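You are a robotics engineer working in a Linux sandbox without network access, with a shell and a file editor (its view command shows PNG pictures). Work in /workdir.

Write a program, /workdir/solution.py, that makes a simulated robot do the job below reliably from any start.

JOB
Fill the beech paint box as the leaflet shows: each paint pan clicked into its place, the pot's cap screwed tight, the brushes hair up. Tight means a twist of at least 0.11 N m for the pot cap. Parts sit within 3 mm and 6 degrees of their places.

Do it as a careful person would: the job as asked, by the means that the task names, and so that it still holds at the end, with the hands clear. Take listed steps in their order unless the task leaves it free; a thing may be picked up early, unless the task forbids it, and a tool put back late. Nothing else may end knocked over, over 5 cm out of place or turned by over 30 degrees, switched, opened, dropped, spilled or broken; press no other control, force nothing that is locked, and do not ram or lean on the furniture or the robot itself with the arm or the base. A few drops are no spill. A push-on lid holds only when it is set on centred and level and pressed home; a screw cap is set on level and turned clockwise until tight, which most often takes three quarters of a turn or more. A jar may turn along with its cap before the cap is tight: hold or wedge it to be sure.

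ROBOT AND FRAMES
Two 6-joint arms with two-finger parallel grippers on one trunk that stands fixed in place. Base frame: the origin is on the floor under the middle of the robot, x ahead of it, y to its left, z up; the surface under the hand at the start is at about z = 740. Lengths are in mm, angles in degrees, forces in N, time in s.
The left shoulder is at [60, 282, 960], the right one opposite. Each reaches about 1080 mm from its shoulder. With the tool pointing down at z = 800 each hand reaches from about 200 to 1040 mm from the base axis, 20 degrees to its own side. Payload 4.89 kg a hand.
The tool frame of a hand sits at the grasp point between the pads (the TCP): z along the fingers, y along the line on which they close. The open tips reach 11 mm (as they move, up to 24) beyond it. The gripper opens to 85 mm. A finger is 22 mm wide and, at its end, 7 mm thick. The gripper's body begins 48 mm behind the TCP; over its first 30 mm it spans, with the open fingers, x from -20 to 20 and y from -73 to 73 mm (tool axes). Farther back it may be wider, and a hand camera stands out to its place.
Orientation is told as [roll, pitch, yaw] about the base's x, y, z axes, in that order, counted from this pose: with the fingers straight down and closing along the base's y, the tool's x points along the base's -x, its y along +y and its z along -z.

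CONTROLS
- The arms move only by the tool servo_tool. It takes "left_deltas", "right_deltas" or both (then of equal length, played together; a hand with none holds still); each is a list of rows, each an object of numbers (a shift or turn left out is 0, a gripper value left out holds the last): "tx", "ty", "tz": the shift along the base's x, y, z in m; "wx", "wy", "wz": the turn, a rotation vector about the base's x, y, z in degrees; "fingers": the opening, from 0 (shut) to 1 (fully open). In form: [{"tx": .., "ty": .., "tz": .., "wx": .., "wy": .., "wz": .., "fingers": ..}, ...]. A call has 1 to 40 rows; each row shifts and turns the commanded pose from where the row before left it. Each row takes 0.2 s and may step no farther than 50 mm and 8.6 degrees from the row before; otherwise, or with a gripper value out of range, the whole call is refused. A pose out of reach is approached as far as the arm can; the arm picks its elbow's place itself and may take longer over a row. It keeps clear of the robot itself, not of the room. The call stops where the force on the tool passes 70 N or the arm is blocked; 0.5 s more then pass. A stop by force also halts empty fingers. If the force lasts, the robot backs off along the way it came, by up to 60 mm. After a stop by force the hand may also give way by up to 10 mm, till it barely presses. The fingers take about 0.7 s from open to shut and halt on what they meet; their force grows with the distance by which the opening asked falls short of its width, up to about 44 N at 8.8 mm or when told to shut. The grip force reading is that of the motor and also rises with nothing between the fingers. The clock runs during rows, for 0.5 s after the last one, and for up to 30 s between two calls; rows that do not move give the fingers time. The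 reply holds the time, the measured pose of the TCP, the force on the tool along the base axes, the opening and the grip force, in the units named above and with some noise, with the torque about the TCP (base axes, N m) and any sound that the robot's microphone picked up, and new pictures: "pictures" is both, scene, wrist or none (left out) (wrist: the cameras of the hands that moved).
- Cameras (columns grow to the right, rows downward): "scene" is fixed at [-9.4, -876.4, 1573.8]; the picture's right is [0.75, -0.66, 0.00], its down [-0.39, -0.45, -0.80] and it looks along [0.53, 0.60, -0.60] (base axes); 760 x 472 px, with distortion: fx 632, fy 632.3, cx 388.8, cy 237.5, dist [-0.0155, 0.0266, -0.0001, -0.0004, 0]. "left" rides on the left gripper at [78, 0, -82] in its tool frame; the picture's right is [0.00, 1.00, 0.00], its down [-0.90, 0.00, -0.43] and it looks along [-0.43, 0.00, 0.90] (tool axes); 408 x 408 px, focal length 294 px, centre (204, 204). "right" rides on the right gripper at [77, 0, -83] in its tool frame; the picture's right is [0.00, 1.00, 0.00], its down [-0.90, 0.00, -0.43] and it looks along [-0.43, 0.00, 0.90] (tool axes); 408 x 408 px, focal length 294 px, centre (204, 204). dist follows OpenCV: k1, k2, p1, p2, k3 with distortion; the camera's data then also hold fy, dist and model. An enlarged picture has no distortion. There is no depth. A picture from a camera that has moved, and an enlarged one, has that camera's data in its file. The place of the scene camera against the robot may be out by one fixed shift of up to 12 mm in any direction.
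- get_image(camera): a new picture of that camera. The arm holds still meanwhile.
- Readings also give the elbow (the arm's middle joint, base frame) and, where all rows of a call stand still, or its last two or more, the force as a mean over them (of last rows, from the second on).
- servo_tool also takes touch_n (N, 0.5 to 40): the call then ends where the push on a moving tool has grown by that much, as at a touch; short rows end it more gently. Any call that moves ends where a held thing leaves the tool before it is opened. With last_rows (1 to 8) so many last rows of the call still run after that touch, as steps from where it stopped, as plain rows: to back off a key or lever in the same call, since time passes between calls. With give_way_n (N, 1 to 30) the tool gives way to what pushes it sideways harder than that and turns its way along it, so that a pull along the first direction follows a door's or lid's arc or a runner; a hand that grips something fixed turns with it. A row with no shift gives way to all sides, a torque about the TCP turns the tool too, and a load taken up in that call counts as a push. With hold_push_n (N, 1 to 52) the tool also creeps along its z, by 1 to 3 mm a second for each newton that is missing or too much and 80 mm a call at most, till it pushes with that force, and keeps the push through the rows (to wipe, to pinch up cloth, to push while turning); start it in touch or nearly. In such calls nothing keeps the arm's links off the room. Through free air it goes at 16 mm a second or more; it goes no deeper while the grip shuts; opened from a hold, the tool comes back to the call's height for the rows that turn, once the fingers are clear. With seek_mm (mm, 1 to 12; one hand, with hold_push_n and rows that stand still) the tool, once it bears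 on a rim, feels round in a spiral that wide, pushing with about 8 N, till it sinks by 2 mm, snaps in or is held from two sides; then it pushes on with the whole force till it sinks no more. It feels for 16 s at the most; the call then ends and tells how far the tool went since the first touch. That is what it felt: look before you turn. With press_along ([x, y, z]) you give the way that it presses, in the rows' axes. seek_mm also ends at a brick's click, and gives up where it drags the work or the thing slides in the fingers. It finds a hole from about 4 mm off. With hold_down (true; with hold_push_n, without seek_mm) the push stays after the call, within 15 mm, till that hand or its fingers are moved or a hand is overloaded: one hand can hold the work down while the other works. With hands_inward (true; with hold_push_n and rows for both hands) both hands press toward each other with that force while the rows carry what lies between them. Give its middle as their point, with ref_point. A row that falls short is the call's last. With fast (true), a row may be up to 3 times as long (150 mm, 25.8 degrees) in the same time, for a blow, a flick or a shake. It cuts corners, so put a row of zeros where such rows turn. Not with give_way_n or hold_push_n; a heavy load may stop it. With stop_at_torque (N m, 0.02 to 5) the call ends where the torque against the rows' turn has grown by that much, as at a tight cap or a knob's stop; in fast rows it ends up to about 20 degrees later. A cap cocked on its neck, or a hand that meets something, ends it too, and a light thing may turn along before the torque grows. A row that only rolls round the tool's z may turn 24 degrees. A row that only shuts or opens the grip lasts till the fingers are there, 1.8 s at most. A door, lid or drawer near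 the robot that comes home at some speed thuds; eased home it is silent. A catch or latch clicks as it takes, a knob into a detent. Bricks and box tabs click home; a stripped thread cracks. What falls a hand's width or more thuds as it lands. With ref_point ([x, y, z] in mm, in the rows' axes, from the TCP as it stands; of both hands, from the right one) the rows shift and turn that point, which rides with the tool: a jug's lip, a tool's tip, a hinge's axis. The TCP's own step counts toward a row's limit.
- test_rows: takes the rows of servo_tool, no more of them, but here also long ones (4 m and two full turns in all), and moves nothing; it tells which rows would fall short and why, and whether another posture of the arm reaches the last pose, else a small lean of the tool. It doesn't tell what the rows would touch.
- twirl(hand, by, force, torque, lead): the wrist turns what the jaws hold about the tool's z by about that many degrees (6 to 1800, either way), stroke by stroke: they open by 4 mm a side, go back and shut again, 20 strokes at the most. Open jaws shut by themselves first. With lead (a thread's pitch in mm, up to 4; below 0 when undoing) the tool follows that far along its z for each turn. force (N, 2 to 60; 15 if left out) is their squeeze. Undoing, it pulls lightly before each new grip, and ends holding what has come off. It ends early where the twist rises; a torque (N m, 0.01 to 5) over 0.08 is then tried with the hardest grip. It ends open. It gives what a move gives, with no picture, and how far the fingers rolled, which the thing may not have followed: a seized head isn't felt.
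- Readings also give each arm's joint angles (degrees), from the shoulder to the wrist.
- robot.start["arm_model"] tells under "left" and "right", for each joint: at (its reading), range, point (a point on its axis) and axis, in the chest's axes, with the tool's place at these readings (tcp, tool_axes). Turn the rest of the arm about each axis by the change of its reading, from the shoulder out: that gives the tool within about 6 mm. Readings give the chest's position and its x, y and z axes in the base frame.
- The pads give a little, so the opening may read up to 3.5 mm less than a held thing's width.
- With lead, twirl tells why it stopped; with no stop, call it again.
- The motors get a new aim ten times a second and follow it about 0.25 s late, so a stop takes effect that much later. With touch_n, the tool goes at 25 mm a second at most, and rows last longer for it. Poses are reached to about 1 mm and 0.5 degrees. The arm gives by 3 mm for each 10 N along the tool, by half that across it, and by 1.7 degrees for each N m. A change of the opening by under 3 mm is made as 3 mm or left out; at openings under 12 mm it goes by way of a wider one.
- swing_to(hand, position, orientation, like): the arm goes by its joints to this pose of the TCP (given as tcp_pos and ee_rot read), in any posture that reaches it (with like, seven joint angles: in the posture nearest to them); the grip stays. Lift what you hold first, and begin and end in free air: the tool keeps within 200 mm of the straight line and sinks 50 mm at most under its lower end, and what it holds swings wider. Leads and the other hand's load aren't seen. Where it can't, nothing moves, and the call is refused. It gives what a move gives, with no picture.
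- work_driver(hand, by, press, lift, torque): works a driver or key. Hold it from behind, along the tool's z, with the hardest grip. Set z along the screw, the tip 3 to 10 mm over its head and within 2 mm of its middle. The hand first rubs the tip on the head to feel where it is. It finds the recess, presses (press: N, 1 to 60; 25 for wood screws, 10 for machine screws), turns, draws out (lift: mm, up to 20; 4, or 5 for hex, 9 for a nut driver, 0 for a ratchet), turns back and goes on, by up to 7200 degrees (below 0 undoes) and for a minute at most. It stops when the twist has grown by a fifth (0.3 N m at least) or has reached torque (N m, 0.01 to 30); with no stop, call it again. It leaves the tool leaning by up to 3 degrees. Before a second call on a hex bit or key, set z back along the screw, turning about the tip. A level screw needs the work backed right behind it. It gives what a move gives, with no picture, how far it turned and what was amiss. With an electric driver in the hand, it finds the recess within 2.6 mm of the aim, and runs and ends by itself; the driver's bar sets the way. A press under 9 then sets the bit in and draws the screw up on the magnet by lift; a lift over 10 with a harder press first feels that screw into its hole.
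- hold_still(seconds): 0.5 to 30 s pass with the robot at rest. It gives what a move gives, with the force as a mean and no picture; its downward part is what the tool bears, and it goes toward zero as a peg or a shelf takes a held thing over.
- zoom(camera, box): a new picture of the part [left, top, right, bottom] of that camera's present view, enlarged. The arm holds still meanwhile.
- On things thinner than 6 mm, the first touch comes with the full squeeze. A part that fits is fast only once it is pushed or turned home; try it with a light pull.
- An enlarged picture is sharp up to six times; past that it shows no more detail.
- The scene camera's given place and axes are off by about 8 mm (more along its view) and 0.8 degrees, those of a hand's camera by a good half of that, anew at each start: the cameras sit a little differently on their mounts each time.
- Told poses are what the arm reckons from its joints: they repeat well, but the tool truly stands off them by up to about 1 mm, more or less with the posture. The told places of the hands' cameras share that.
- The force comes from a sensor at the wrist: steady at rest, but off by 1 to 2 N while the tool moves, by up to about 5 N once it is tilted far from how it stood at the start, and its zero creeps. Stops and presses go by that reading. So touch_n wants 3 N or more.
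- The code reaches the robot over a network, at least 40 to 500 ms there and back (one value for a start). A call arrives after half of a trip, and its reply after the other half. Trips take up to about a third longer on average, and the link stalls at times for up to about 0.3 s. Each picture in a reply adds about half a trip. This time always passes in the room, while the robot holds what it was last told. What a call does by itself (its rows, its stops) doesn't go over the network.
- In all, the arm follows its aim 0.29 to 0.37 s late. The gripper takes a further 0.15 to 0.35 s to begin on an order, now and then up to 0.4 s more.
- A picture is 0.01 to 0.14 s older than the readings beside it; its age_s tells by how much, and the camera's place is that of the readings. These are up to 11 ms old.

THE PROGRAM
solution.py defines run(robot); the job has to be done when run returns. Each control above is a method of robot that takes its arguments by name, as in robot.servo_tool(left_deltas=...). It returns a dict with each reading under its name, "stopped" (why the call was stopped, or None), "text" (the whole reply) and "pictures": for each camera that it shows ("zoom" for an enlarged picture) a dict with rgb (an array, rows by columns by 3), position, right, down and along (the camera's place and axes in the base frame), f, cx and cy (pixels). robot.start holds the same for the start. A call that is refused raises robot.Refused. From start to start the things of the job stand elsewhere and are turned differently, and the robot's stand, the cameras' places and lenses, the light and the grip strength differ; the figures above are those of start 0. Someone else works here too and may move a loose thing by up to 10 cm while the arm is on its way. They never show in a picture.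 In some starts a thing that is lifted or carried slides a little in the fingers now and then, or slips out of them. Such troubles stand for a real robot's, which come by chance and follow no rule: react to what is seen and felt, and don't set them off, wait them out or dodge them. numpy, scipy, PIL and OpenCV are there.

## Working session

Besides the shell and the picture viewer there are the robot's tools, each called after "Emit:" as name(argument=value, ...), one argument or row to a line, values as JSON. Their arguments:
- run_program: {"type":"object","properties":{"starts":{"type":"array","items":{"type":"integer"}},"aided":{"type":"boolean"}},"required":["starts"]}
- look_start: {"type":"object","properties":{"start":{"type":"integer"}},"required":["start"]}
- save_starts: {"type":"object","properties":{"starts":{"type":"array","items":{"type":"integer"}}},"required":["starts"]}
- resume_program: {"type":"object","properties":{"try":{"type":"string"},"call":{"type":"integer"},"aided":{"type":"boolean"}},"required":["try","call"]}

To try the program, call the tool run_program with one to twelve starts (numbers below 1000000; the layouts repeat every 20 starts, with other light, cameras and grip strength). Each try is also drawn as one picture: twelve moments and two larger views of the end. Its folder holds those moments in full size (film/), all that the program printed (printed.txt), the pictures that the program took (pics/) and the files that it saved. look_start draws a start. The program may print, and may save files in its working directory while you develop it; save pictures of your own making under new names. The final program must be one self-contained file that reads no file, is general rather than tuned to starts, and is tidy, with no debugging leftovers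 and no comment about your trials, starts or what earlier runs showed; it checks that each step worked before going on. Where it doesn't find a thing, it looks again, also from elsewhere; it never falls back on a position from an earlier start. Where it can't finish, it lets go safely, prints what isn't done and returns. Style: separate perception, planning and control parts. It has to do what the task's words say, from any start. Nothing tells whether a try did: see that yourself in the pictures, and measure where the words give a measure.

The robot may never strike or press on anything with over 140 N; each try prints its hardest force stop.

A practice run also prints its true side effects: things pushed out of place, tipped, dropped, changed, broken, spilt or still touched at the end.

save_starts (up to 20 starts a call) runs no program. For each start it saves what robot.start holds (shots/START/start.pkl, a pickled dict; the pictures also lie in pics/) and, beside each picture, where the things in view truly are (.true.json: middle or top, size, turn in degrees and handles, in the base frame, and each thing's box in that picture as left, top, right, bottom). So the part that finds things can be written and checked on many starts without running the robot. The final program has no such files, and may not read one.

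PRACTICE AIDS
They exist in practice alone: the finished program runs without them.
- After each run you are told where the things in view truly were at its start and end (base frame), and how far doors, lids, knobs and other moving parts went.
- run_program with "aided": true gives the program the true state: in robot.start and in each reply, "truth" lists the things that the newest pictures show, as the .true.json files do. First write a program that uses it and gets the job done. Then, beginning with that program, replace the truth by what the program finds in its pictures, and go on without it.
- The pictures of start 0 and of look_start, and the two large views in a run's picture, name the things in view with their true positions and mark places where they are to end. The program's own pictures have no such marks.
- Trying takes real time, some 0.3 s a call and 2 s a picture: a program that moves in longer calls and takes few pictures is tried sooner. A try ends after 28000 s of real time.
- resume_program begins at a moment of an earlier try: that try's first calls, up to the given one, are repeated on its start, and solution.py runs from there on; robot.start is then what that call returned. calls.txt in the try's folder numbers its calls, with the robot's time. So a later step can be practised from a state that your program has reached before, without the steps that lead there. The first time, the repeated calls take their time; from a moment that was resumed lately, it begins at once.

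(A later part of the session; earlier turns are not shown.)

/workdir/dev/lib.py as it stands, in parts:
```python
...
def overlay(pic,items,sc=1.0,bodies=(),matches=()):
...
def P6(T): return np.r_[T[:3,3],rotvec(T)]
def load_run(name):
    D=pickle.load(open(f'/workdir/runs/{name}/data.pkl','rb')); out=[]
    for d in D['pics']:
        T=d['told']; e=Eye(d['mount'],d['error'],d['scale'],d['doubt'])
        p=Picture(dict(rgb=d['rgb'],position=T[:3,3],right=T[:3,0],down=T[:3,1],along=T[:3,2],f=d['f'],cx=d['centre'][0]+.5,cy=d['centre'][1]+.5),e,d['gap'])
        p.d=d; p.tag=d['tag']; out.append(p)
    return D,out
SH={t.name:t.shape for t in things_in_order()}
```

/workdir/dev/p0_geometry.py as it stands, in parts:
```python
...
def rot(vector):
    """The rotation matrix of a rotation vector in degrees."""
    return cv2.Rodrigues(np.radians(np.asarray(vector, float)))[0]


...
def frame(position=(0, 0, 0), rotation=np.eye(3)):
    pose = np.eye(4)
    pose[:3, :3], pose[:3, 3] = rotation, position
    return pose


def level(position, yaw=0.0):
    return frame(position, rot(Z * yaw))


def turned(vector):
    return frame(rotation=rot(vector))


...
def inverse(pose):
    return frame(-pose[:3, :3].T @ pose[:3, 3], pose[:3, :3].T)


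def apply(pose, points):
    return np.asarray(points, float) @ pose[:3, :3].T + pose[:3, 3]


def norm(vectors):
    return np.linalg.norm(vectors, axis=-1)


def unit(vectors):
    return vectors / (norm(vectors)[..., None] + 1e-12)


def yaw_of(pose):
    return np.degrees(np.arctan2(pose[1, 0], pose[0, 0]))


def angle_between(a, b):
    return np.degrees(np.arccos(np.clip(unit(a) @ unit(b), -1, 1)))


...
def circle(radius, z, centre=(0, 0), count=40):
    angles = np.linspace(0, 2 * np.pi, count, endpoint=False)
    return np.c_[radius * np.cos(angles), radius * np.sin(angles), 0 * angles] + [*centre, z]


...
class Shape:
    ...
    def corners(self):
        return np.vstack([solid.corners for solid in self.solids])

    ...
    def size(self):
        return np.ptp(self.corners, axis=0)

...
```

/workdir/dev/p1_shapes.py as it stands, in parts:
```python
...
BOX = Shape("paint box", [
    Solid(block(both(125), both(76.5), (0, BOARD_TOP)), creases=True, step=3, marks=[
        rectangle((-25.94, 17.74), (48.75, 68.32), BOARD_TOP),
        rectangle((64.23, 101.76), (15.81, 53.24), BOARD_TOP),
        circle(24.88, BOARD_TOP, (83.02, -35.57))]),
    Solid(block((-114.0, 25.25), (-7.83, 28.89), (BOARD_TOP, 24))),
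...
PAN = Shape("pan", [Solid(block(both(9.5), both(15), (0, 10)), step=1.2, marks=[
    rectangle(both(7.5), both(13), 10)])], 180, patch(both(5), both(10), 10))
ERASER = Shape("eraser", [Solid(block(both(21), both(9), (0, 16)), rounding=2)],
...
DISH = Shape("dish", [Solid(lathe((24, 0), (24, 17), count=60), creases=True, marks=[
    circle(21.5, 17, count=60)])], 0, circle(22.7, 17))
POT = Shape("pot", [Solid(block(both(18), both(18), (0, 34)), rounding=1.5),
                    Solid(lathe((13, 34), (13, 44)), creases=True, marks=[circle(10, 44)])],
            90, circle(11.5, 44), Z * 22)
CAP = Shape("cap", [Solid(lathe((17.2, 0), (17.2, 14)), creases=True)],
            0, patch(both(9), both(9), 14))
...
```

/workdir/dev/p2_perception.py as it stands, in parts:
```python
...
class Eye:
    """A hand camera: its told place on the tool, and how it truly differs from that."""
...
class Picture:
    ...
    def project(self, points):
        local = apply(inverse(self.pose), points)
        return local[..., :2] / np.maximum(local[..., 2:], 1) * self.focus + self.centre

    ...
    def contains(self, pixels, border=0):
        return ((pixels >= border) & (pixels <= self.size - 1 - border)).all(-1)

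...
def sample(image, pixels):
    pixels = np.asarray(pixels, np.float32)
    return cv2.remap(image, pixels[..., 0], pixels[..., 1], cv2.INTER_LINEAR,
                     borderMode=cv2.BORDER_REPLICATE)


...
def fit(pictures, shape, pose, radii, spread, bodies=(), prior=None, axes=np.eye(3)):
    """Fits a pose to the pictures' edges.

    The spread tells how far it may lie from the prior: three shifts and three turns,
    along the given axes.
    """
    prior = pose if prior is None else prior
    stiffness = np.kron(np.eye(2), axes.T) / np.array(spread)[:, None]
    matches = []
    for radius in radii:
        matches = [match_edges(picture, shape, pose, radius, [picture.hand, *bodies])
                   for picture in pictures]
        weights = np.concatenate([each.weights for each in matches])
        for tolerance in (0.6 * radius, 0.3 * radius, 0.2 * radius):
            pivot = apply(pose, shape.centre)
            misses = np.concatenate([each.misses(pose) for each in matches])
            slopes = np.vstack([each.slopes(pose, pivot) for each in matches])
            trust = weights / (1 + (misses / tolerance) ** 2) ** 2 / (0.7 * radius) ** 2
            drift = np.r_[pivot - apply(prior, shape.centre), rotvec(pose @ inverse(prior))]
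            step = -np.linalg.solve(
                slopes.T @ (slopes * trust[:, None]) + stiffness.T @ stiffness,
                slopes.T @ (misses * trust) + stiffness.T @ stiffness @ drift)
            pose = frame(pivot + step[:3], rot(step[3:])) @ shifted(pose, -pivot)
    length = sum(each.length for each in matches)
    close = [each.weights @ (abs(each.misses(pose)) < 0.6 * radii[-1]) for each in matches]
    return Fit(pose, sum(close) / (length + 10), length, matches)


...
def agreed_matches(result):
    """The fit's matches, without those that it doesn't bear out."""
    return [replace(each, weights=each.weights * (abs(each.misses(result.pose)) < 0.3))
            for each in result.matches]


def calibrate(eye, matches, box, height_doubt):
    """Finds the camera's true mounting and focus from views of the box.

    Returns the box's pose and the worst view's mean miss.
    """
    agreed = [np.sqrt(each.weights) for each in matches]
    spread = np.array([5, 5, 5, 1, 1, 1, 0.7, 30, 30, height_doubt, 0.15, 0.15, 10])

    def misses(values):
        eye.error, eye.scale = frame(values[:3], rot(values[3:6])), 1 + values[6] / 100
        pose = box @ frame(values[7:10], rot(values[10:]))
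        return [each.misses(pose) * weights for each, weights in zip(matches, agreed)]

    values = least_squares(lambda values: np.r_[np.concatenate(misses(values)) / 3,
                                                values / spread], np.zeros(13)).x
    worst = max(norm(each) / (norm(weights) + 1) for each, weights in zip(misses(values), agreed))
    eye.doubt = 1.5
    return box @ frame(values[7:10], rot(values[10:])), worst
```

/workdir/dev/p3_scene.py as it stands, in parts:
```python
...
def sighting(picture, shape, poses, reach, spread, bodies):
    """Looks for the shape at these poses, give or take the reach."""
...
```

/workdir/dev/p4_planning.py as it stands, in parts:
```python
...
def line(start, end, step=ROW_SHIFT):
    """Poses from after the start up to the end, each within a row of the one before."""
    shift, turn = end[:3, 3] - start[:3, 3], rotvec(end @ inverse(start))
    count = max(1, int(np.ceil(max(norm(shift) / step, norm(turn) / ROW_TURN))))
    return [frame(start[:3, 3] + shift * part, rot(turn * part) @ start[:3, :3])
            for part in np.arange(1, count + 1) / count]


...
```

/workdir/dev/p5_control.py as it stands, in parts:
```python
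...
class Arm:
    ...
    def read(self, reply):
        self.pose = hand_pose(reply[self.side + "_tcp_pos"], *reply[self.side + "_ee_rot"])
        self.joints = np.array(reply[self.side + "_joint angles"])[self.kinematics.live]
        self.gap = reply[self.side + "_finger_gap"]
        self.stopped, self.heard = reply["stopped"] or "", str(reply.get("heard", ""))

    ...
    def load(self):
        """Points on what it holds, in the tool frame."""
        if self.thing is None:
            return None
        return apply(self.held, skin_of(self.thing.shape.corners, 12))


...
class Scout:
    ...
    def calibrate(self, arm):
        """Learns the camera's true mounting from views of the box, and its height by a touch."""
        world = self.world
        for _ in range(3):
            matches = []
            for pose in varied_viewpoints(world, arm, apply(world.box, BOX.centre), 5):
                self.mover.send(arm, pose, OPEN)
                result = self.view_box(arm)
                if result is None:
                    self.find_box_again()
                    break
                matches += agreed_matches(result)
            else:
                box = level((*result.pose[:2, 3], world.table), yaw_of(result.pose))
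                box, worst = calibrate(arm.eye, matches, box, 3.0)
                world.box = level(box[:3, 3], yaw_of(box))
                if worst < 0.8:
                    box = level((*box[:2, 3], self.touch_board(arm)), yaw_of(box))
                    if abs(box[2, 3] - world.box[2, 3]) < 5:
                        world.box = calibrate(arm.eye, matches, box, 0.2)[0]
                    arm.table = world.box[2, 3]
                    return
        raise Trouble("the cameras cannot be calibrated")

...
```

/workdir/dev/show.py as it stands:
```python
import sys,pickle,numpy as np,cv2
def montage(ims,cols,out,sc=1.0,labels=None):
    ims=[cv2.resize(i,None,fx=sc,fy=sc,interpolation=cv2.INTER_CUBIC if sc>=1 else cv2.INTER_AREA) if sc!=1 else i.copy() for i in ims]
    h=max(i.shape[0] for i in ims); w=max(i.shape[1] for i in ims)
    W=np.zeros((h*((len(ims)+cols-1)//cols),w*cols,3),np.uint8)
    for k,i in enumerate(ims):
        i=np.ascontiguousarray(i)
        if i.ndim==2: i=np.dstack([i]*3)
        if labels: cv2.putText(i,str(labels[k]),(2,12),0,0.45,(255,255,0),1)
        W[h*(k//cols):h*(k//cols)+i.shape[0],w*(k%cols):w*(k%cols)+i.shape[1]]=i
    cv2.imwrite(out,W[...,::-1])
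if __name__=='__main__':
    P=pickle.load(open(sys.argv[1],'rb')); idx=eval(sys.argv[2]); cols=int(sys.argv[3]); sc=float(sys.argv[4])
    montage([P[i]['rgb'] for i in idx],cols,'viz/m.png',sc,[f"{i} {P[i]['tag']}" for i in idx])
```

View /workdir/viz/m.png

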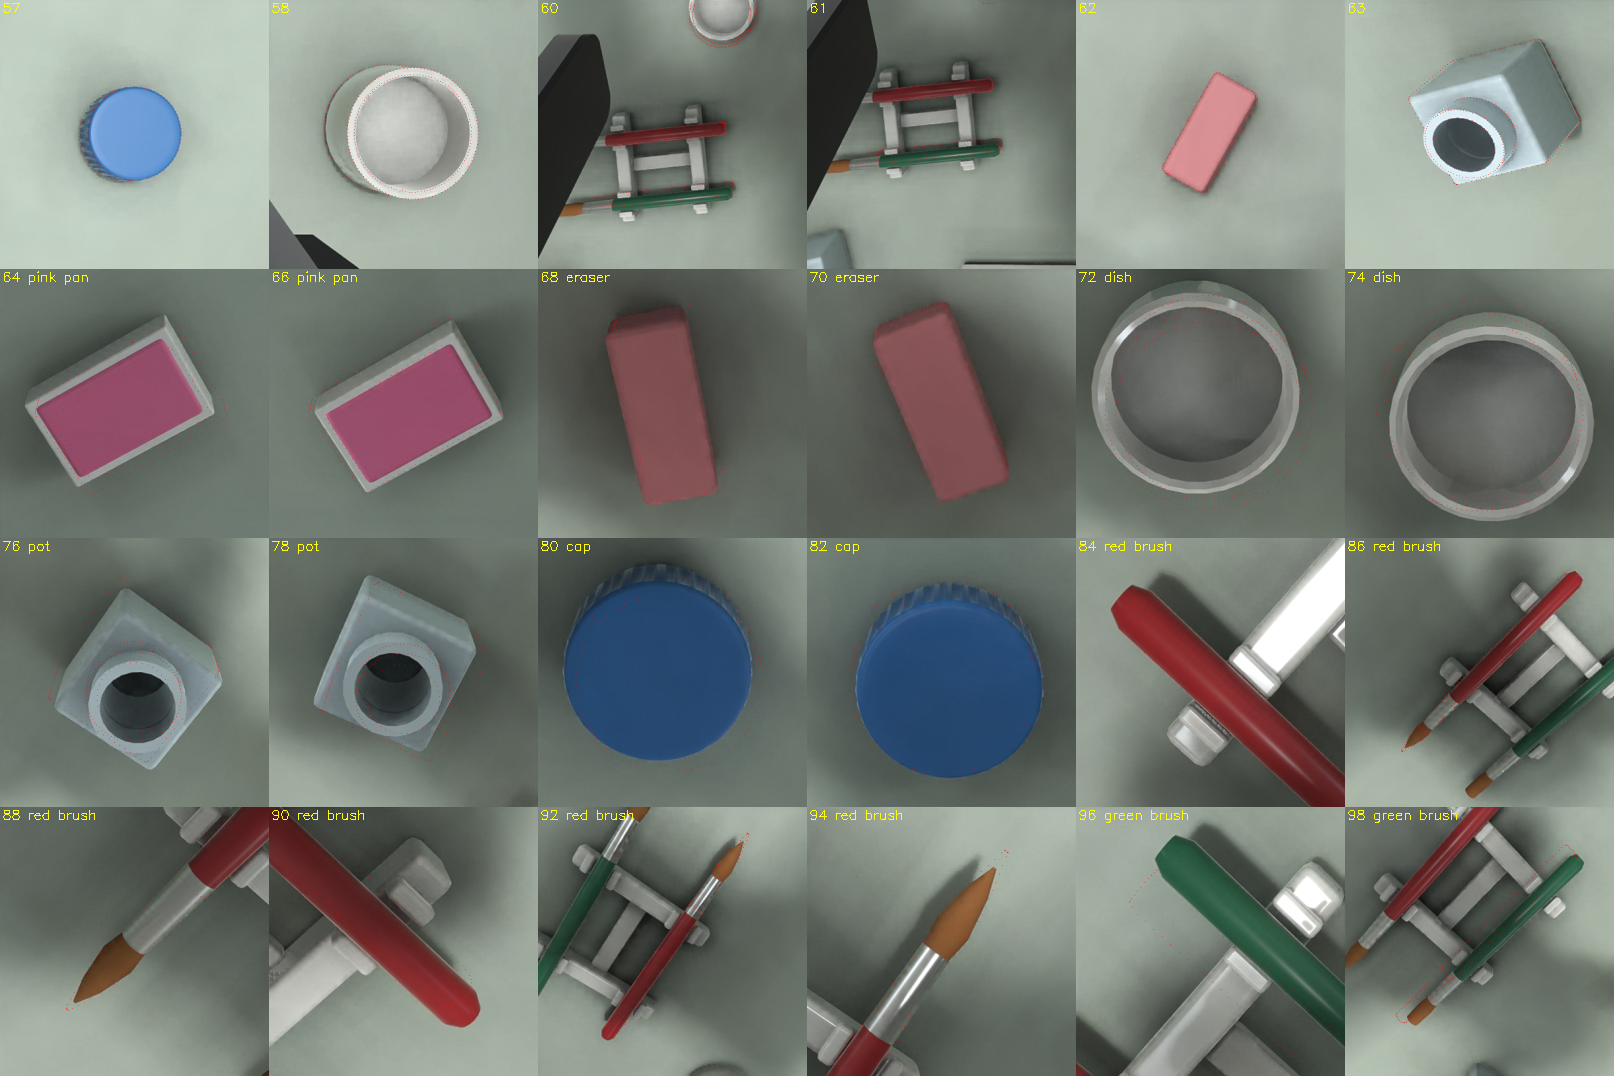

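```bash
cd /workdir; cat > dev/t13.py <<'EOF'
exec(open('dev/lib.py').read())
for name in sys.argv[1:]:
  D,P=load_run(name)
  for lo in (8,23):
    side=P[lo].d['side']; e=[p.eye for p in P if p.d['side']==side][-1]
    for i in range(lo,lo+15):
        p=P[i]; p.eye=e
        r=fit([p],BOX,D['box'],(4,2,1,.6,.5),(15,15,5,1,1,4))
        print(i,side,P6(r.pose),round(r.support,2),'cam',P6(p.told),'tcp-cam',P6(inverse(p.d['tcp'])@p.told@inverse(e.mount)))
EOF
python3 dev/t13.py 008_start0
```

```text
8 right [682.69   8.5  739.14   0.32   0.13 100.21] 0.78 cam [ 756.    -61.1  1055.9    69.94 -150.39  -33.73] tcp-cam [ 0.96  0.32  0.18  0.2  -0.07  0.07]
9 right [682.58   8.41 738.86   0.2    0.42 100.26] 0.96 cam [ 756.    -61.3  1056.     69.9  -150.41  -33.74] tcp-cam [ 1.08  0.42  0.08  0.21 -0.07  0.1 ]
10 right [682.64   8.51 739.09   0.39   0.04 100.2 ] 0.99 cam [ 756.    -61.2  1056.     69.9  -150.41  -33.74] tcp-cam [ 1.02  0.35  0.08  0.21 -0.07  0.1 ]
11 right [682.6    7.83 738.39   0.62  -0.45 100.23] 0.71 cam [ 562.7    86.6  1036.9   -35.54  157.64  -20.11] tcp-cam [ 0.55  0.31  0.3   0.09 -0.05 -0.03]
12 right [682.8    7.58 737.99   0.41  -0.47 100.22] 0.94 cam [ 562.8    86.5  1036.9   -35.54  157.66  -20.09] tcp-cam [ 0.62  0.3   0.37  0.08 -0.06 -0.04]
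13 right [682.72   7.75 738.16   0.4   -0.45 100.21] 0.97 cam [ 562.8    86.5  1036.9   -35.54  157.66  -20.09] tcp-cam [ 0.62  0.3   0.37  0.08 -0.06 -0.04]
14 right [682.82   8.42 739.36   0.45  -0.31 100.1 ] 0.84 cam [ 708.9   -90.   1057.6  -126.19 -110.58  -17.77] tcp-cam [ 0.12  0.13 -0.39 -0.08  0.03 -0.09]
15 right [682.91   8.29 739.34   0.31  -0.15 100.12] 0.98 cam [ 708.9   -89.9  1057.6  -126.17 -110.63  -17.76] tcp-cam [ 0.11  0.21 -0.37 -0.05  0.02 -0.11]
16 right [682.92   8.31 739.37   0.43  -0.32 100.1 ] 0.99 cam [ 708.9   -89.9  1057.6  -126.17 -110.63  -17.76] tcp-cam [ 0.11  0.21 -0.37 -0.05  0.02 -0.11]
17 right [682.59   8.41 740.12   0.25   0.03 100.17] 0.84 cam [ 738.6  -131.4  1037.5  -160.55    7.07   18.31] tcp-cam [ 0.41  0.57  0.07  0.04  0.14 -0.08]
18 right [682.55   8.4  740.07   0.18   0.21 100.22] 0.94 cam [ 738.6  -131.3  1037.5  -160.56    7.03   18.31] tcp-cam [ 0.45  0.58  0.12  0.05  0.12 -0.11]
19 right [682.62   8.33 740.15   0.28   0.01 100.17] 0.99 cam [ 738.6  -131.3  1037.5  -160.56    7.03   18.31] tcp-cam [ 0.45  0.58  0.12  0.05  0.12 -0.11]
20 right [682.3    8.81 739.12   0.57  -0.24 100.32] 0.81 cam [ 586.    -76.9  1047.4  -149.26   69.42  -10.11] tcp-cam [ 0.4   0.67  0.4   0.08  0.1  -0.01]
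21 right [682.43   8.7  738.91   0.39  -0.21 100.31] 0.98 cam [ 586.1   -77.   1047.4  -149.27   69.41  -10.1 ] tcp-cam [ 0.4   0.81  0.4   0.09  0.1  -0.02]
22 right [682.34   8.74 739.13   0.61  -0.21 100.33] 0.96 cam [ 586.1   -77.   1047.4  -149.27   69.41  -10.1 ] tcp-cam [ 0.4   0.81  0.4   0.09  0.1  -0.02]
23 left [682.8    7.26 740.28   0.16   0.13 101.24] 0.78 cam [ 795.5    80.1  1042.    154.23  -14.78  -28.58] tcp-cam [ 0.22  0.56  0.07  0.07  0.1  -0.1 ]
24 left [682.62   6.98 739.88   0.12   0.35 101.21] 0.97 cam [ 795.5    80.2  1042.1   154.24  -14.76  -28.57] tcp-cam [ 0.32  0.54 -0.01  0.07  0.1  -0.11]
25 left [682.88   7.25 740.43   0.15  -0.03 101.18] 0.93 cam [ 795.5    80.2  1042.1   154.24  -14.76  -28.57] tcp-cam [ 0.32  0.53 -0.01  0.07  0.11 -0.11]
26 left [682.88   7.34 740.94  -0.1   -0.06 101.17] 0.77 cam [ 656.2  -133.4  1036.4  -149.06   53.58    9.8 ] tcp-cam [ 1.28  0.32  0.2   0.05  0.15 -0.01]
27 left [682.86   7.4  740.61  -0.01   0.08 101.19] 0.91 cam [ 656.2  -133.4  1036.3  -149.08   53.57    9.85] tcp-cam [ 1.17  0.29  0.23  0.07  0.12 -0.  ]
28 left [682.82   7.37 740.53   0.13  -0.09 101.2 ] 0.98 cam [ 656.2  -133.4  1036.2  -149.08   53.56    9.85] tcp-cam [ 1.1   0.32  0.3   0.08  0.12 -0.01]
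29 left [682.99   7.33 740.46   0.12  -0.03 101.2 ] 0.77 cam [ 583.5    98.1  1042.3   102.26  109.25    7.27] tcp-cam [ 0.02 -0.69  0.19 -0.09 -0.    0.08]
30 left [683.02   7.24 740.35   0.03  -0.08 101.24] 0.96 cam [ 583.5    98.1  1042.2   102.3   109.24    7.27] tcp-cam [ 0.05 -0.67  0.3  -0.11  0.01  0.1 ]
31 left [682.97   7.39 740.49   0.04  -0.08 101.19] 0.99 cam [ 583.5    98.1  1042.2   102.3   109.24    7.27] tcp-cam [ 0.05 -0.67  0.3  -0.11  0.01  0.1 ]
32 left [683.07   7.25 740.61   0.21  -0.02 101.16] 0.75 cam [ 807.5    81.5  1036.9   -41.82 -155.63   18.88] tcp-cam [ 1.34 -0.3   0.23  0.09 -0.   -0.01]
33 left [682.85   6.97 740.26   0.15   0.   101.17] 0.91 cam [ 807.4    81.4  1036.8   -41.86 -155.64   18.88] tcp-cam [ 1.35 -0.32  0.38  0.09 -0.02  0.01]
34 left [682.99   7.24 740.55   0.19  -0.24 101.14] 0.91 cam [ 807.4    81.5  1036.8   -41.86 -155.64   18.88] tcp-cam [ 1.28 -0.28  0.33  0.09 -0.02  0.02]
35 left [682.79   7.07 740.45   0.37  -0.01 101.16] 0.74 cam [ 566.1    93.4  1036.2   -35.23  157.75  -20.58] tcp-cam [ 1.5  -0.51  1.27 -0.03  0.02  0.13]
36 left [683.03   6.9  740.14   0.17  -0.06 101.19] 0.93 cam [ 566.3    93.4  1036.1   -35.2   157.78  -20.56] tcp-cam [ 1.45 -0.64  1.42 -0.06  0.01  0.14]
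37 left [682.88   7.06 740.31   0.14   0.01 101.17] 0.95 cam [ 566.2    93.4  1036.1   -35.2   157.78  -20.55] tcp-cam [ 1.42 -0.56  1.37 -0.06  0.    0.15]
```

```bash
cd /workdir; cat > dev/t14.py <<'EOF'
exec(open('dev/lib.py').read())
D,P=load_run('008_start0')
e=Eye(P[8].eye.mount); e.error,e.scale=pickle.load(open('dev/eye0.pkl','rb'))
for v in range(5):
    pics=P[8+3*v:11+3*v]
    for p in pics: p.eye=e
    r=fit(pics,BOX,D['box'],(4,2,1,.6,.5),(15,15,5,1,1,4)); print(P6(r.pose),round(r.support,2))
def calib2(eye,views,box,hd,pn=(.5,.1)):
    spread=np.r_[5,5,5,1,1,1,.7,30,30,hd,.15,.15,10,np.tile([pn[0]]*3+[pn[1]]*3,len(views))]
    def misses(x):
        eye.error,eye.scale=frame(x[:3],rot(x[3:6])),1+x[6]/100
        out=[]
        for v,n in zip(views,x[13:].reshape(-1,6)):
            about=v[0].picture.tool[:3,3]
            pose=frame(about+n[:3],rot(n[3:]))@frame(-about)@box@frame(x[7:10],rot(x[10:13]))
            out+=[m.misses(pose)*np.sqrt(m.weights)/1.5 for m in v]
        return np.concatenate(out+[x/spread])
    s=least_squares(misses,np.zeros(len(spread))); x=s.x; misses(x)
    print(x[:7],P6(box@frame(x[7:10],rot(x[10:13]))),'sd',np.sqrt(np.diag(np.linalg.inv(s.jac.T@s.jac)))[:7]); print(x[13:].reshape(-1,6))
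for name in ('008_start0','008_start4'):
  D,P=load_run(name)
  for lo in (8,23):
    side=P[lo].d['side']; e=[p.eye for p in P if p.d['side']==side][-1]; V=[]
    for p in P:
        if p.d['side']==side: p.eye=e
    for v in range(5):
        V.append(agreed_matches(fit(P[lo+3*v:lo+3*v+3],BOX,D['box'],(4,2,1,.6,.5),(15,15,5,1,1,4))))
    box=level([*D['box'][:2,3],740],yaw_of(D['box']))
    print(name,side); calib2(e,V,box,1.0)
    for p in P[:8]+P[38:64]:
        if p.d['side']==side and p.told_focus<300:
            r=fit([p],BOX,D['box'],(6,4,2,1.5,1),(15,15,5,1,1,4))
            if r.length>1200 and r.support>.5: V.append(agreed_matches(r))
    calib2(e,V,box,1.0)
EOF
python3 dev/t14.py
```

```text
[682.81   8.39 739.76   0.14  -0.19 101.07] 0.88
[682.25   7.73 738.72   0.32   0.11 100.97] 0.84
[682.92   8.23 740.06   0.38  -0.47 100.99] 0.91
[682.85   8.32 740.68   0.12  -0.52 100.92] 0.93
[682.23   8.46 739.76   0.13  -0.29 101.13] 0.9
008_start0 right
[ 1.81  3.59  4.05  0.36  0.86 -0.17  0.11] [682.66   7.95 740.04   0.21  -0.21 100.9 ] sd [0.36 0.32 1.03 0.06 0.06 0.16 0.26]
[[ 0.12  0.17 -0.02  0.03 -0.03 -0.04]
 [-0.15 -0.25 -0.82  0.02  0.1   0.  ]
 [ 0.09 -0.07  0.18  0.06 -0.01 -0.06]
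 [ 0.08  0.08  0.74  0.05 -0.01 -0.04]
 [-0.13  0.07 -0.07  0.08  0.05  0.11]]
[ 1.71  3.56  4.85  0.37  0.83 -0.24 -0.  ] [682.75   8.32 739.55   0.23  -0.25 100.94] sd [0.27 0.27 0.89 0.05 0.04 0.1  0.21]
[[ 0.09  0.11  0.02  0.04 -0.04 -0.04]
 [ 0.11 -0.5  -0.77 -0.03  0.08  0.03]
 [-0.03 -0.39  0.18  0.02  0.   -0.04]
 [-0.25 -0.04  0.87  0.06  0.02 -0.02]
 [-0.21  0.05  0.03  0.07  0.05  0.14]
 [ 0.31  0.1  -0.1   0.05 -0.03 -0.05]
 [-0.26  0.28 -0.03  0.01  0.02 -0.04]
 [ 0.42  0.19 -0.19  0.06 -0.04 -0.01]
 [-0.18  0.21 -0.12  0.    0.    0.  ]]
008_start0 left
[-1.04  7.16 -3.57  0.61  0.11 -0.56 -0.04] [682.97   7.2  740.24   0.09  -0.03 101.03] sd [0.32 0.34 0.9  0.06 0.05 0.13 0.23]
[[-0.02  0.04 -0.12 -0.04  0.04  0.02]
 [-0.16  0.08  0.05  0.05 -0.02  0.01]
 [ 0.14  0.06  0.05  0.02 -0.01  0.01]
 [ 0.03  0.03  0.2  -0.01  0.02 -0.01]
 [ 0.01 -0.21 -0.12  0.01  0.01 -0.01]]
[-0.99  7.21 -3.66  0.62  0.1  -0.54  0.01] [683.     7.23 740.24   0.11  -0.06 101.  ] sd [0.27 0.3  0.82 0.05 0.05 0.09 0.2 ]
[[-0.07  0.07 -0.16 -0.05  0.04  0.02]
 [-0.13  0.13  0.04  0.04 -0.01  0.02]
 [ 0.12  0.07  0.    0.    0.01  0.01]
 [-0.03  0.05  0.16 -0.04  0.01 -0.  ]
 [-0.02 -0.23 -0.17 -0.01 -0.    0.  ]
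 [ 0.07 -0.21  0.07  0.03  0.   -0.01]
 [ 0.09  0.06  0.02 -0.02 -0.03 -0.02]
 [ 0.06 -0.01  0.17  0.06 -0.    0.01]
 [-0.07  0.07 -0.07 -0.    0.   -0.03]]
008_start4 right
[ 3.93 -4.13 10.35  0.3   0.02  0.22 -0.07] [458.72  15.36 739.54   0.12  -0.06 -16.45] sd [0.33 0.32 0.83 0.06 0.06 0.14 0.21]
[[ 0.04 -0.13 -0.11  0.02  0.03 -0.03]
 [-0.24  0.03  0.36  0.01 -0.05  0.01]
 [ 0.23 -0.02 -0.45  0.03  0.07  0.03]
 [-0.13 -0.04  0.21 -0.03 -0.07  0.01]
 [ 0.1   0.16 -0.13 -0.04 -0.07 -0.04]]
[ 3.86 -4.11 10.44  0.3   0.01  0.23 -0.12] [458.68  15.47 739.38   0.15  -0.04 -16.47] sd [0.32 0.3  0.81 0.05 0.05 0.11 0.2 ]
[[ 0.13 -0.15  0.06  0.01  0.03 -0.02]
 [-0.24  0.04  0.5  -0.02 -0.08  0.02]
 [ 0.28 -0.13 -0.27  0.01  0.06  0.04]
 [-0.14 -0.11  0.39 -0.06 -0.09  0.01]
 [ 0.02  0.11  0.04 -0.06 -0.09 -0.03]
 [-0.06  0.12 -0.48  0.01 -0.02 -0.03]
 [-0.    0.11 -0.4   0.02 -0.02 -0.02]]
008_start4 left
[ 0.57  1.88  8.5   0.06 -0.76  0.01 -0.28] [458.18  14.83 740.42  -0.01  -0.14 -16.55] sd [0.35 0.32 0.96 0.06 0.06 0.14 0.25]
[[ 0.18 -0.15  0.   -0.05  0.04  0.04]
 [-0.18  0.23 -0.15 -0.01 -0.06  0.01]
 [ 0.02  0.3  -0.04 -0.02  0.04  0.01]
 [ 0.25 -0.31  0.17  0.03 -0.01  0.01]
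 [-0.28 -0.08  0.12 -0.02 -0.06 -0.04]]
[ 0.64  1.82  8.29  0.04 -0.78  0.01 -0.2 ] [458.14  14.89 740.49   0.    -0.13 -16.51] sd [0.33 0.3  0.93 0.05 0.05 0.12 0.23]
[[ 0.16 -0.2  -0.05 -0.06  0.05  0.01]
 [-0.17  0.26 -0.2  -0.03 -0.04 -0.02]
 [-0.02  0.27 -0.11 -0.05  0.04 -0.01]
 [ 0.27 -0.37  0.1   0.01 -0.04 -0.02]
 [-0.22 -0.07  0.03 -0.01 -0.07 -0.07]
 [ 0.05  0.12  0.33  0.03  0.04  0.07]
 [-0.07 -0.01  0.02  0.02  0.03  0.06]]
```

```bash
cd /workdir; python3 - <<'EOF'
s=open('/workdir/dev/p2_perception.py').read()
i=s.index('def calibrate')
s=s[:i]+'''def calibrate(eye, views, box, height_doubt):
    """Finds the camera's true mounting and focus from views of the box, each a list of matches.

    The arm stands a little off its told pose in each view.  Returns the box's pose, and by
    how many times the usual amount the views disagree.
    """
    spread = np.r_[5, 5, 5, 1, 1, 1, 0.7, 30, 30, height_doubt, 0.15, 0.15, 10,
                   np.tile([0.5, 0.5, 0.5, 0.1, 0.1, 0.1], len(views))]

    def misses(values):
        eye.error, eye.scale = frame(values[:3], rot(values[3:6])), 1 + values[6] / 100
        result = [values / spread]
        for view, slack in zip(views, values[13:].reshape(-1, 6)):
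            tool = view[0].picture.tool
            pose = (tool @ frame(slack[:3], rot(slack[3:])) @ inverse(tool)
                    @ box @ frame(values[7:10], rot(values[10:13])))
            result += [each.misses(pose) * np.sqrt(each.weights) / 1.5 for each in view]
        return np.concatenate(result)

    values = least_squares(misses, np.zeros(len(spread))).x
    disagreement = abs(misses(values)[13:len(spread)]).max()
    eye.doubt = 1.5
    return box @ frame(values[7:10], rot(values[10:13])), disagreement
'''
open('/workdir/dev/p2_perception.py','w').write(s)
s=open('/workdir/dev/p5_control.py').read()
s=s.replace("matches = []\n            for pose in varied","views = []\n            for pose in varied").replace("matches += agreed_matches(result)","views.append(agreed_matches(result))")
s=s.replace("box, worst = calibrate(arm.eye, matches, box, 3.0)","box, disagreement = calibrate(arm.eye, views, box, 3.0)").replace("if worst < 0.8:","if disagreement < 4:").replace("calibrate(arm.eye, matches, box, 0.2)","calibrate(arm.eye, views, box, 0.4)")
open('/workdir/dev/p5_control.py','w').write(s)
EOF
cat > dev/t15.py <<'EOF'
exec(open('dev/lib.py').read())
ERR={'008_start0':([1.71,3.56,4.85,.37,.83,-.24],0),'008_start4':([3.86,-4.11,10.44,.3,.01,.23],-.12)}
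G={}; ims=[]
for name in ERR:
    D,P=load_run(name); e=Eye(P[-1].eye.mount,frame(ERR[name][0][:3],rot(ERR[name][0][3:])),1+ERR[name][1]/100,1.5)
    for i,p in enumerate(P):
        if not p.tag or 'brush' in p.tag: continue
        p.eye=e; sh=SH[p.tag]; T=D['things'][p.tag]; T=level([*T[:2,3],739.7],yaw_of(T))
        s=sighting(p,sh,[T],8,(8,8,.3,.2,.2,4),[])
        r=fit([p],sh,s.pose,(1,.7,.7),(8,8,.3,.2,.2,4),prior=T)
        m=r.matches[0]; miss=m.misses(r.pose)
        out=np.sign(((m.pixels-p.project(apply(r.pose,m.points*[0,0,1])))*m.normals).sum(1))
        for q,w,d in zip(m.points,m.weights,-miss*out):
            if w<=0: continue
            if sh.period==0 or (sh is POT and q[2]>34.5): key=(round(q[2]) if q[2] in(0,10,14,17,44,34) else 'side','r',round(norm(q[:2]),1))
            else:
                k=np.argmax(abs(q[:2])/(sh.size[:2]/2 if sh is not PAN or abs(q[0])>7.6 or abs(q[1])>13.1 else np.array([7.5,13])))
                key=('top' if q[2]>sh.solids[0].corners[:,2].max()-2.1 else 'bot' if q[2]<2.1 else 'side','xy'[k],round(abs(q[k])) if sh is PAN else 0)
            G.setdefault((sh.kind,*key),[]).append((d,w))
        if len(ims)<40: ims.append(overlay(p,[(sh,r.pose)],1.4))
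        print(p.tag,P6(r.pose),round(r.support,2))
for k in sorted(G,key=str):
    a=np.array(G[k])
    if a[:,1].sum()>15: print(k,round(a[:,1].sum()),np.percentile(a[:,0],[25,50,75]))
montage([ims[i] for i in (0,3,7,11,15,len(ims)-1)],3,'viz/m.png',0.9)
EOF
python3 dev/t15.py
```

```text
pink pan [560.55 240.96 739.61  -0.01   0.02 120.38] 0.53
pink pan [560.95 240.34 739.66  -0.    -0.   120.28] 0.6
pink pan [561.63 240.32 739.64   0.02  -0.01 120.29] 0.54
eraser [ 572.43 -170.4   739.66    0.01    0.03  151.28] 0.92
eraser [ 571.93 -171.12  739.7    -0.01   -0.05  151.25] 0.92
eraser [ 572.65 -171.62  739.66   -0.01   -0.03  151.18] 0.92
eraser [ 572.71 -170.99  739.67    0.      0.01  151.25] 0.92
dish [ 656.34 -216.37  739.64   -0.02    0.04    0.01] 0.6
dish [ 656.17 -217.07  739.58   -0.01   -0.03   -0.21] 0.6
dish [ 656.53 -217.37  739.62    0.05   -0.02    0.21] 0.6
dish [ 656.77 -216.79  739.71    0.06    0.04    0.04] 0.61
pot [ 884.48 -343.52  739.69   -0.06    0.2    14.84] 0.73
pot [ 884.   -344.36  739.61   -0.21   -0.12   14.8 ] 0.75
pot [ 884.33 -344.63  739.69    0.1    -0.13   14.84] 0.73
pot [ 884.87 -344.09  739.72    0.01    0.05   14.9 ] 0.66
cap [ 592.65 -333.39  739.59   -0.01    0.01   -2.93] 0.93
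cap [ 591.83 -333.89  739.55    0.     -0.     -0.91] 0.93
cap [ 592.62 -334.64  739.59    0.01   -0.     -0.98] 0.93
cap [ 593.44 -334.12  739.6     0.      0.01   -0.74] 0.93
teal pan [640.84  -4.02 739.66  -0.     0.02   9.5 ] 0.53
teal pan [641.11  -4.31 739.66  -0.    -0.01   9.57] 0.53
teal pan [641.57  -3.69 739.66   0.    -0.01   9.53] 0.52
teal pan [641.13  -3.71 739.65  -0.    -0.     9.48] 0.53
eraser [ 529.38 -413.89  739.76   -0.01    0.    158.18] 0.92
eraser [ 529.44 -413.97  739.78   -0.01   -0.05  158.28] 0.92
eraser [ 529.67 -413.58  739.74    0.01   -0.02  158.23] 0.92
eraser [ 529.32 -413.21  739.77    0.01    0.05  158.24] 0.92
dish [ 441.17 -148.36  739.8    -0.05    0.05    0.15] 0.61
dish [ 441.71 -148.5   739.79   -0.05   -0.04    0.23] 0.61
dish [ 441.73 -147.96  739.77    0.05   -0.05    0.17] 0.6
dish [ 441.19 -147.98  739.83    0.06    0.04    0.13] 0.61
pot [ 425.68 -226.32  739.66    0.      0.21   16.79] 0.69
pot [ 425.99 -226.41  739.68   -0.2    -0.03   16.81] 0.68
pot [ 426.   -226.28  739.68    0.01   -0.2    16.78] 0.66
pot [ 425.84 -226.21  739.64    0.16    0.06   16.91] 0.68
cap [ 562.73 -342.32  739.6    -0.      0.01    0.6 ] 0.92
cap [ 562.79 -342.36  739.64   -0.01   -0.01    0.14] 0.91
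cap [ 562.88 -342.42  739.62    0.02   -0.      0.89] 0.91
cap [ 563.04 -342.32  739.59    0.      0.      0.86] 0.93
('cap', 'side', 'r', np.float64(17.2)) 70 [-0.18 -0.09 -0.  ]
('cap', 0, 'r', np.float64(17.2)) 344 [-0.25 -0.16 -0.06]
('cap', 14, 'r', np.float64(17.2)) 836 [-0.07 -0.04 -0.  ]
('dish', 'side', 'r', np.float64(24.0)) 82 [-0.    0.03  0.06]
('dish', 0, 'r', np.float64(24.0)) 454 [-0.19 -0.12 -0.05]
('dish', 17, 'r', np.float64(21.5)) 954 [-0.57 -0.54 -0.5 ]
('dish', 17, 'r', np.float64(24.0)) 1172 [-0.01  0.03  0.08]
('eraser', 'bot', 'x', 0) 110 [-0.07 -0.03  0.04]
('eraser', 'bot', 'y', 0) 310 [-0.03 -0.    0.03]
('eraser', 'side', 'x', 0) 41 [-0.03  0.02  0.07]
('eraser', 'side', 'y', 0) 21 [-0.02  0.02  0.04]
('eraser', 'top', 'x', 0) 178 [-0.04  0.    0.03]
('eraser', 'top', 'y', 0) 314 [-0.02  0.    0.04]
('pan', 'bot', 'x', 10) 212 [-0.08 -0.05 -0.  ]
('pan', 'bot', 'y', 15) 130 [-0.04 -0.02 -0.  ]
('pan', 'side', 'x', 10) 24 [-0.11 -0.08 -0.06]
('pan', 'top', 'x', 10) 215 [-0.08 -0.05 -0.01]
('pan', 'top', 'x', 8) 355 [0.48 0.51 0.53]
('pan', 'top', 'y', 13) 205 [0.5  0.52 0.55]
('pan', 'top', 'y', 15) 130 [-0.05 -0.02 -0.  ]
('pot', 'bot', 'x', 0) 272 [-0.14 -0.11 -0.01]
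('pot', 'bot', 'y', 0) 273 [-0.11 -0.05  0.  ]
('pot', 'side', 'r', np.float64(13.0)) 45 [0.24 0.37 0.49]
('pot', 'side', 'x', 0) 110 [-0.16 -0.09 -0.03]
('pot', 'side', 'y', 0) 53 [-0.15 -0.03 -0.  ]
('pot', 'top', 'x', 0) 410 [-0.02  0.12  0.26]
('pot', 'top', 'y', 0) 408 [-0.04  0.05  0.3 ]
('pot', 44, 'r', np.float64(10.0)) 447 [0.1  0.28 0.49]
('pot', 44, 'r', np.float64(13.0)) 333 [0.23 0.35 0.49]
```

View /workdir/viz/m.png

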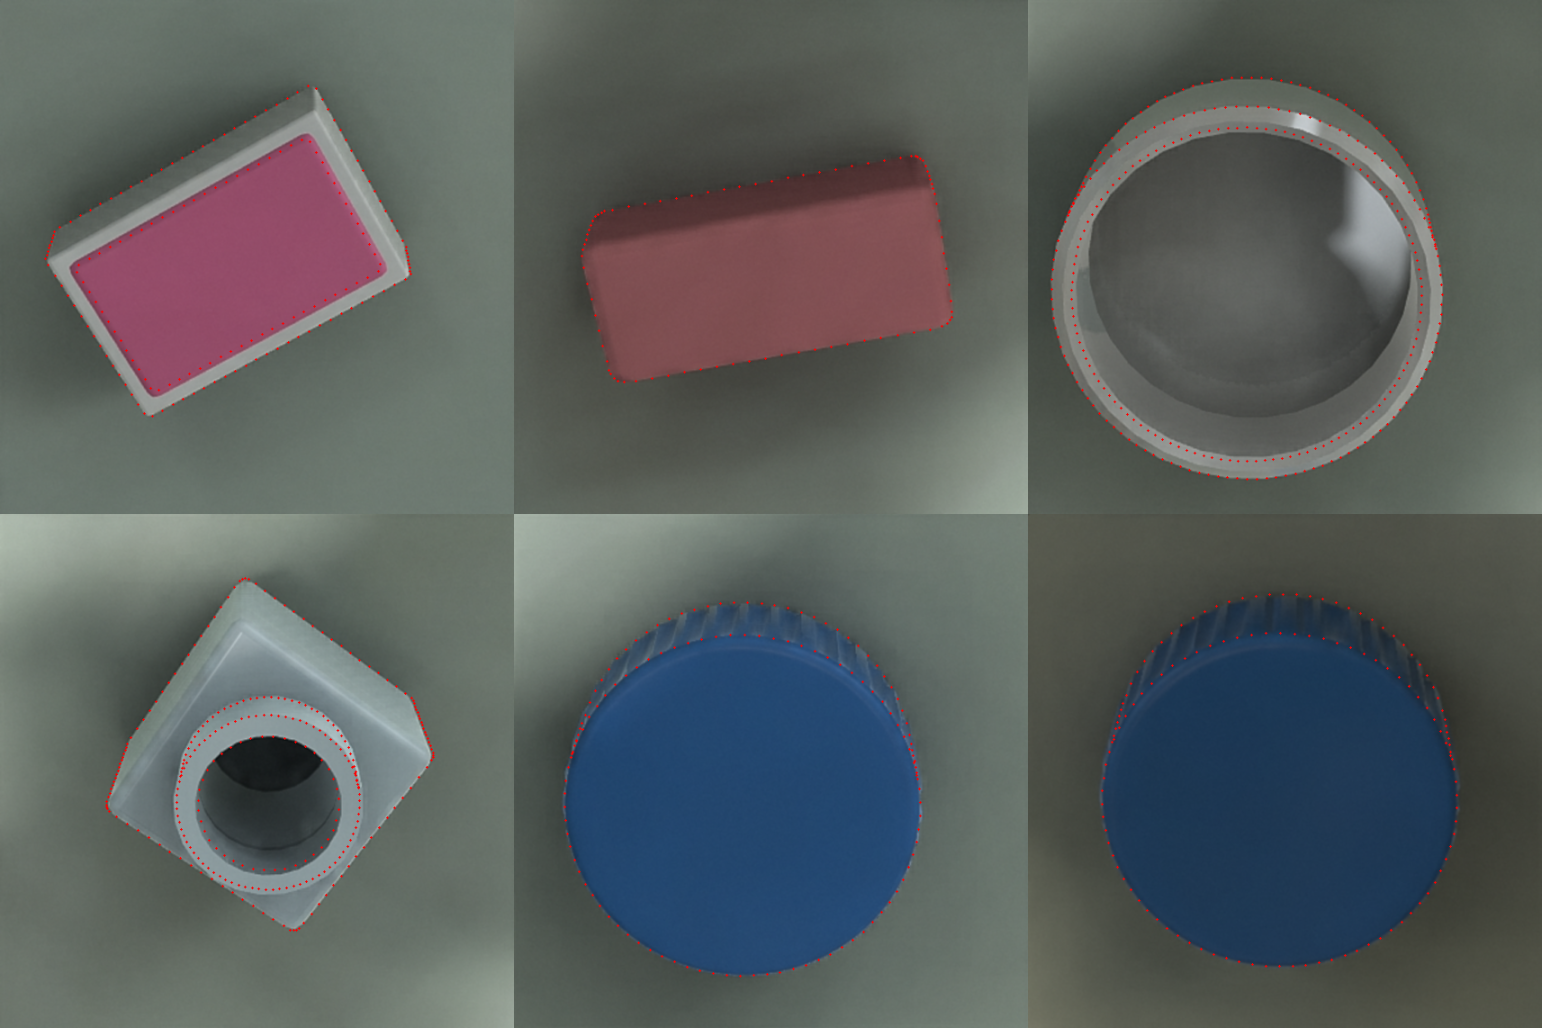

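```bash
cd /workdir; sed -i 's/rectangle(both(7.5), both(13), 10)/rectangle(both(8), both(13.5), 10)/; s/circle(21.5, 17, count=60)\])\], 0, circle(22.7, 17))/circle(21, 17, count=60)])], 0, circle(22.5, 17))/; s/(0, 34)), rounding=1.5)/(0, 35)), rounding=2)/; s/lathe((13, 34), (13, 44)), creases=True, marks=\[circle(10, 44)\]/lathe((13.5, 35), (13.5, 44)), creases=True, marks=[circle(10.4, 44)]/; s/circle(11.5, 44)/circle(12, 44)/; s/lathe((17.2, 0), (17.2, 14))/lathe((17.1, 0), (17.15, 14))/' dev/p1_shapes.py; sed -i 's/in(0,10,14,17,44,34)/in(0,10,14,17,44,35)/; s/q\[2\]>34.5/q[2]>35.1/; s/>7.6 or abs(q\[1\])>13.1 else np.array(\[7.5,13\])/>8.1 or abs(q[1])>13.6 else np.array([8,13.5])/' dev/t15.py; python3 dev/t15.py | grep -E "^\(|pot|pan" | cut -c1-100
cat > dev/t16.py <<'EOF'
exec(open('dev/lib.py').read())
D,P=load_run('008_start0'); E=[1.71,3.56,4.85,.37,.83,-.24]; e=Eye(P[-1].eye.mount,frame(E[:3],rot(E[3:])),1,1.5)
rows=[]
for name,c,yaw in(('red brush',(752,-280),-86),('green brush',(801,-273),-82)):
    sh=SH[name]; T0=level([*c,755.7],yaw)@turned(Y*90)@frame(-sh.centre)
    idx=[i for i,p in enumerate(P) if p.tag==name]
    for i in idx[::3][:3]:
        pics=P[i:i+3]
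        for p in pics: p.eye=e
        s=sighting(pics[0],sh,[T0],8,(5,5,.2,.2,.2,3),[]); T=fit(pics,sh,s.pose,(1,.7),(5,5,.2,.2,.2,3),prior=T0).pose
        view=unit(pics[0].pose[:3,3]-apply(T,Z*60)); side=unit(np.cross(T[:3,2],view))
        zs,ys=np.meshgrid(np.arange(-5,140,.1),np.arange(-7,7,.1))
        G=T[:3,3]+zs[...,None]*T[:3,2]+ys[...,None]*side
        im=sample(pics[0].rgb,pics[0].project(G))
        for p in pics[1:]:
            u=p.project(G); ok=p.contains(u); im[ok]=sample(p.rgb,u)[ok]
        im=np.ascontiguousarray(np.clip(im*1.3,0,255).astype(np.uint8))
        for z in range(0,140,10): cv2.line(im,(50+z*10,0),(50+z*10,12),(255,255,0),1)
        for so in sh.solids:
            for q in so.corners:
                if abs(q[1])<1e-6: cv2.circle(im,(int(round(50+q[2]*10)),int(round(70+q[0]*10))),2,(0,0,255),-1)
        rows.append(im); print(name,apply(T,sh.centre),angle_between(T[:3,2],view))
cv2.imwrite('viz/m.png',np.vstack(rows)[...,::-1])
EOF
python3 dev/t16.py
```

```text
pink pan [560.55 240.93 739.62  -0.01   0.01 120.32] 0.94
pink pan [560.96 240.32 739.68   0.    -0.01 120.28] 0.94
pink pan [561.63 240.32 739.67   0.03  -0.02 120.3 ] 0.95
pot [ 884.45 -343.51  739.7     0.14   -0.02   14.78] 0.93
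pot [ 883.96 -344.37  739.74    0.14   -0.02   14.86] 0.94
pot [ 884.57 -344.61  739.66    0.1    -0.03   14.86] 0.93
pot [ 884.87 -344.19  739.66    0.12   -0.1    14.77] 0.88
teal pan [640.83  -4.03 739.68  -0.     0.01   9.5 ] 0.95
teal pan [641.11  -4.31 739.69  -0.    -0.01   9.55] 0.94
teal pan [641.57  -3.68 739.69   0.    -0.02   9.53] 0.94
teal pan [641.12  -3.69 739.67   0.    -0.01   9.48] 0.95
pot [ 425.67 -226.25  739.77    0.04   -0.12   16.81] 0.87
pot [ 425.92 -226.41  739.76    0.07    0.04   16.79] 0.92
pot [ 426.   -226.34  739.78   -0.11    0.02   16.78] 0.92
pot [ 425.83 -226.26  739.86   -0.07   -0.15   16.77] 0.89
('cap', 'side', 'r', np.float64(17.1)) 69 [-0.17 -0.07 -0.01]
('cap', 0, 'r', np.float64(17.1)) 338 [-0.16 -0.09 -0.01]
('cap', 14, 'r', np.float64(17.1)) 833 [-0.03 -0.01  0.02]
('dish', 'side', 'r', np.float64(24.0)) 82 [-0.01  0.03  0.06]
('dish', 0, 'r', np.float64(24.0)) 454 [-0.21 -0.14 -0.06]
('dish', 17, 'r', np.float64(21.0)) 969 [-0.08 -0.05 -0.02]
('dish', 17, 'r', np.float64(24.0)) 1172 [0.01 0.04 0.08]
('eraser', 'bot', 'x', 0) 110 [-0.07 -0.03  0.04]
('eraser', 'bot', 'y', 0) 310 [-0.03 -0.    0.03]
('eraser', 'side', 'x', 0) 41 [-0.03  0.02  0.07]
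('eraser', 'side', 'y', 0) 21 [-0.02  0.02  0.04]
('eraser', 'top', 'x', 0) 178 [-0.04  0.    0.03]
('eraser', 'top', 'y', 0) 314 [-0.02  0.    0.04]
('pan', 'bot', 'x', 10) 212 [-0.06 -0.03  0.01]
('pan', 'bot', 'y', 15) 130 [-0.02 -0.01  0.01]
('pan', 'side', 'x', 10) 24 [-0.1  -0.08 -0.06]
('pan', 'top', 'x', 10) 215 [-0.11 -0.06 -0.03]
('pan', 'top', 'x', 8) 369 [-0.    0.02  0.03]
('pan', 'top', 'y', 14) 219 [0.02 0.03 0.06]
('pan', 'top', 'y', 15) 130 [-0.07 -0.04 -0.01]
('pot', 'bot', 'x', 0) 269 [-0.02  0.    0.02]
('pot', 'bot', 'y', 0) 270 [-0.05  0.01  0.02]
('pot', 'side', 'r', np.float64(13.5)) 50 [-0.    0.03  0.08]
('pot', 'side', 'x', 0) 111 [0.01 0.06 0.14]
('pot', 'side', 'y', 0) 53 [-0.    0.02  0.05]
('pot', 'top', 'x', 0) 418 [-0.3  -0.04  0.12]
('pot', 'top', 'y', 0) 417 [-0.32 -0.07  0.13]
('pot', 44, 'r', np.float64(10.4)) 506 [-0.04  0.01  0.05]
('pot', 44, 'r', np.float64(13.5)) 567 [-0.02  0.02  0.09]
red brush [ 753.72 -277.8   755.7 ] 99.67534613601555
red brush [ 752.69 -278.69  755.66] 100.46217453357012
red brush [ 752.36 -278.39  755.7 ] 74.88837596593545
green brush [ 801.35 -271.15  755.68] 99.77301244067095
green brush [ 798.75 -272.15  755.7 ] 101.82633299592104
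green brush [ 801.74 -272.34  755.69] 77.36503108830753
```

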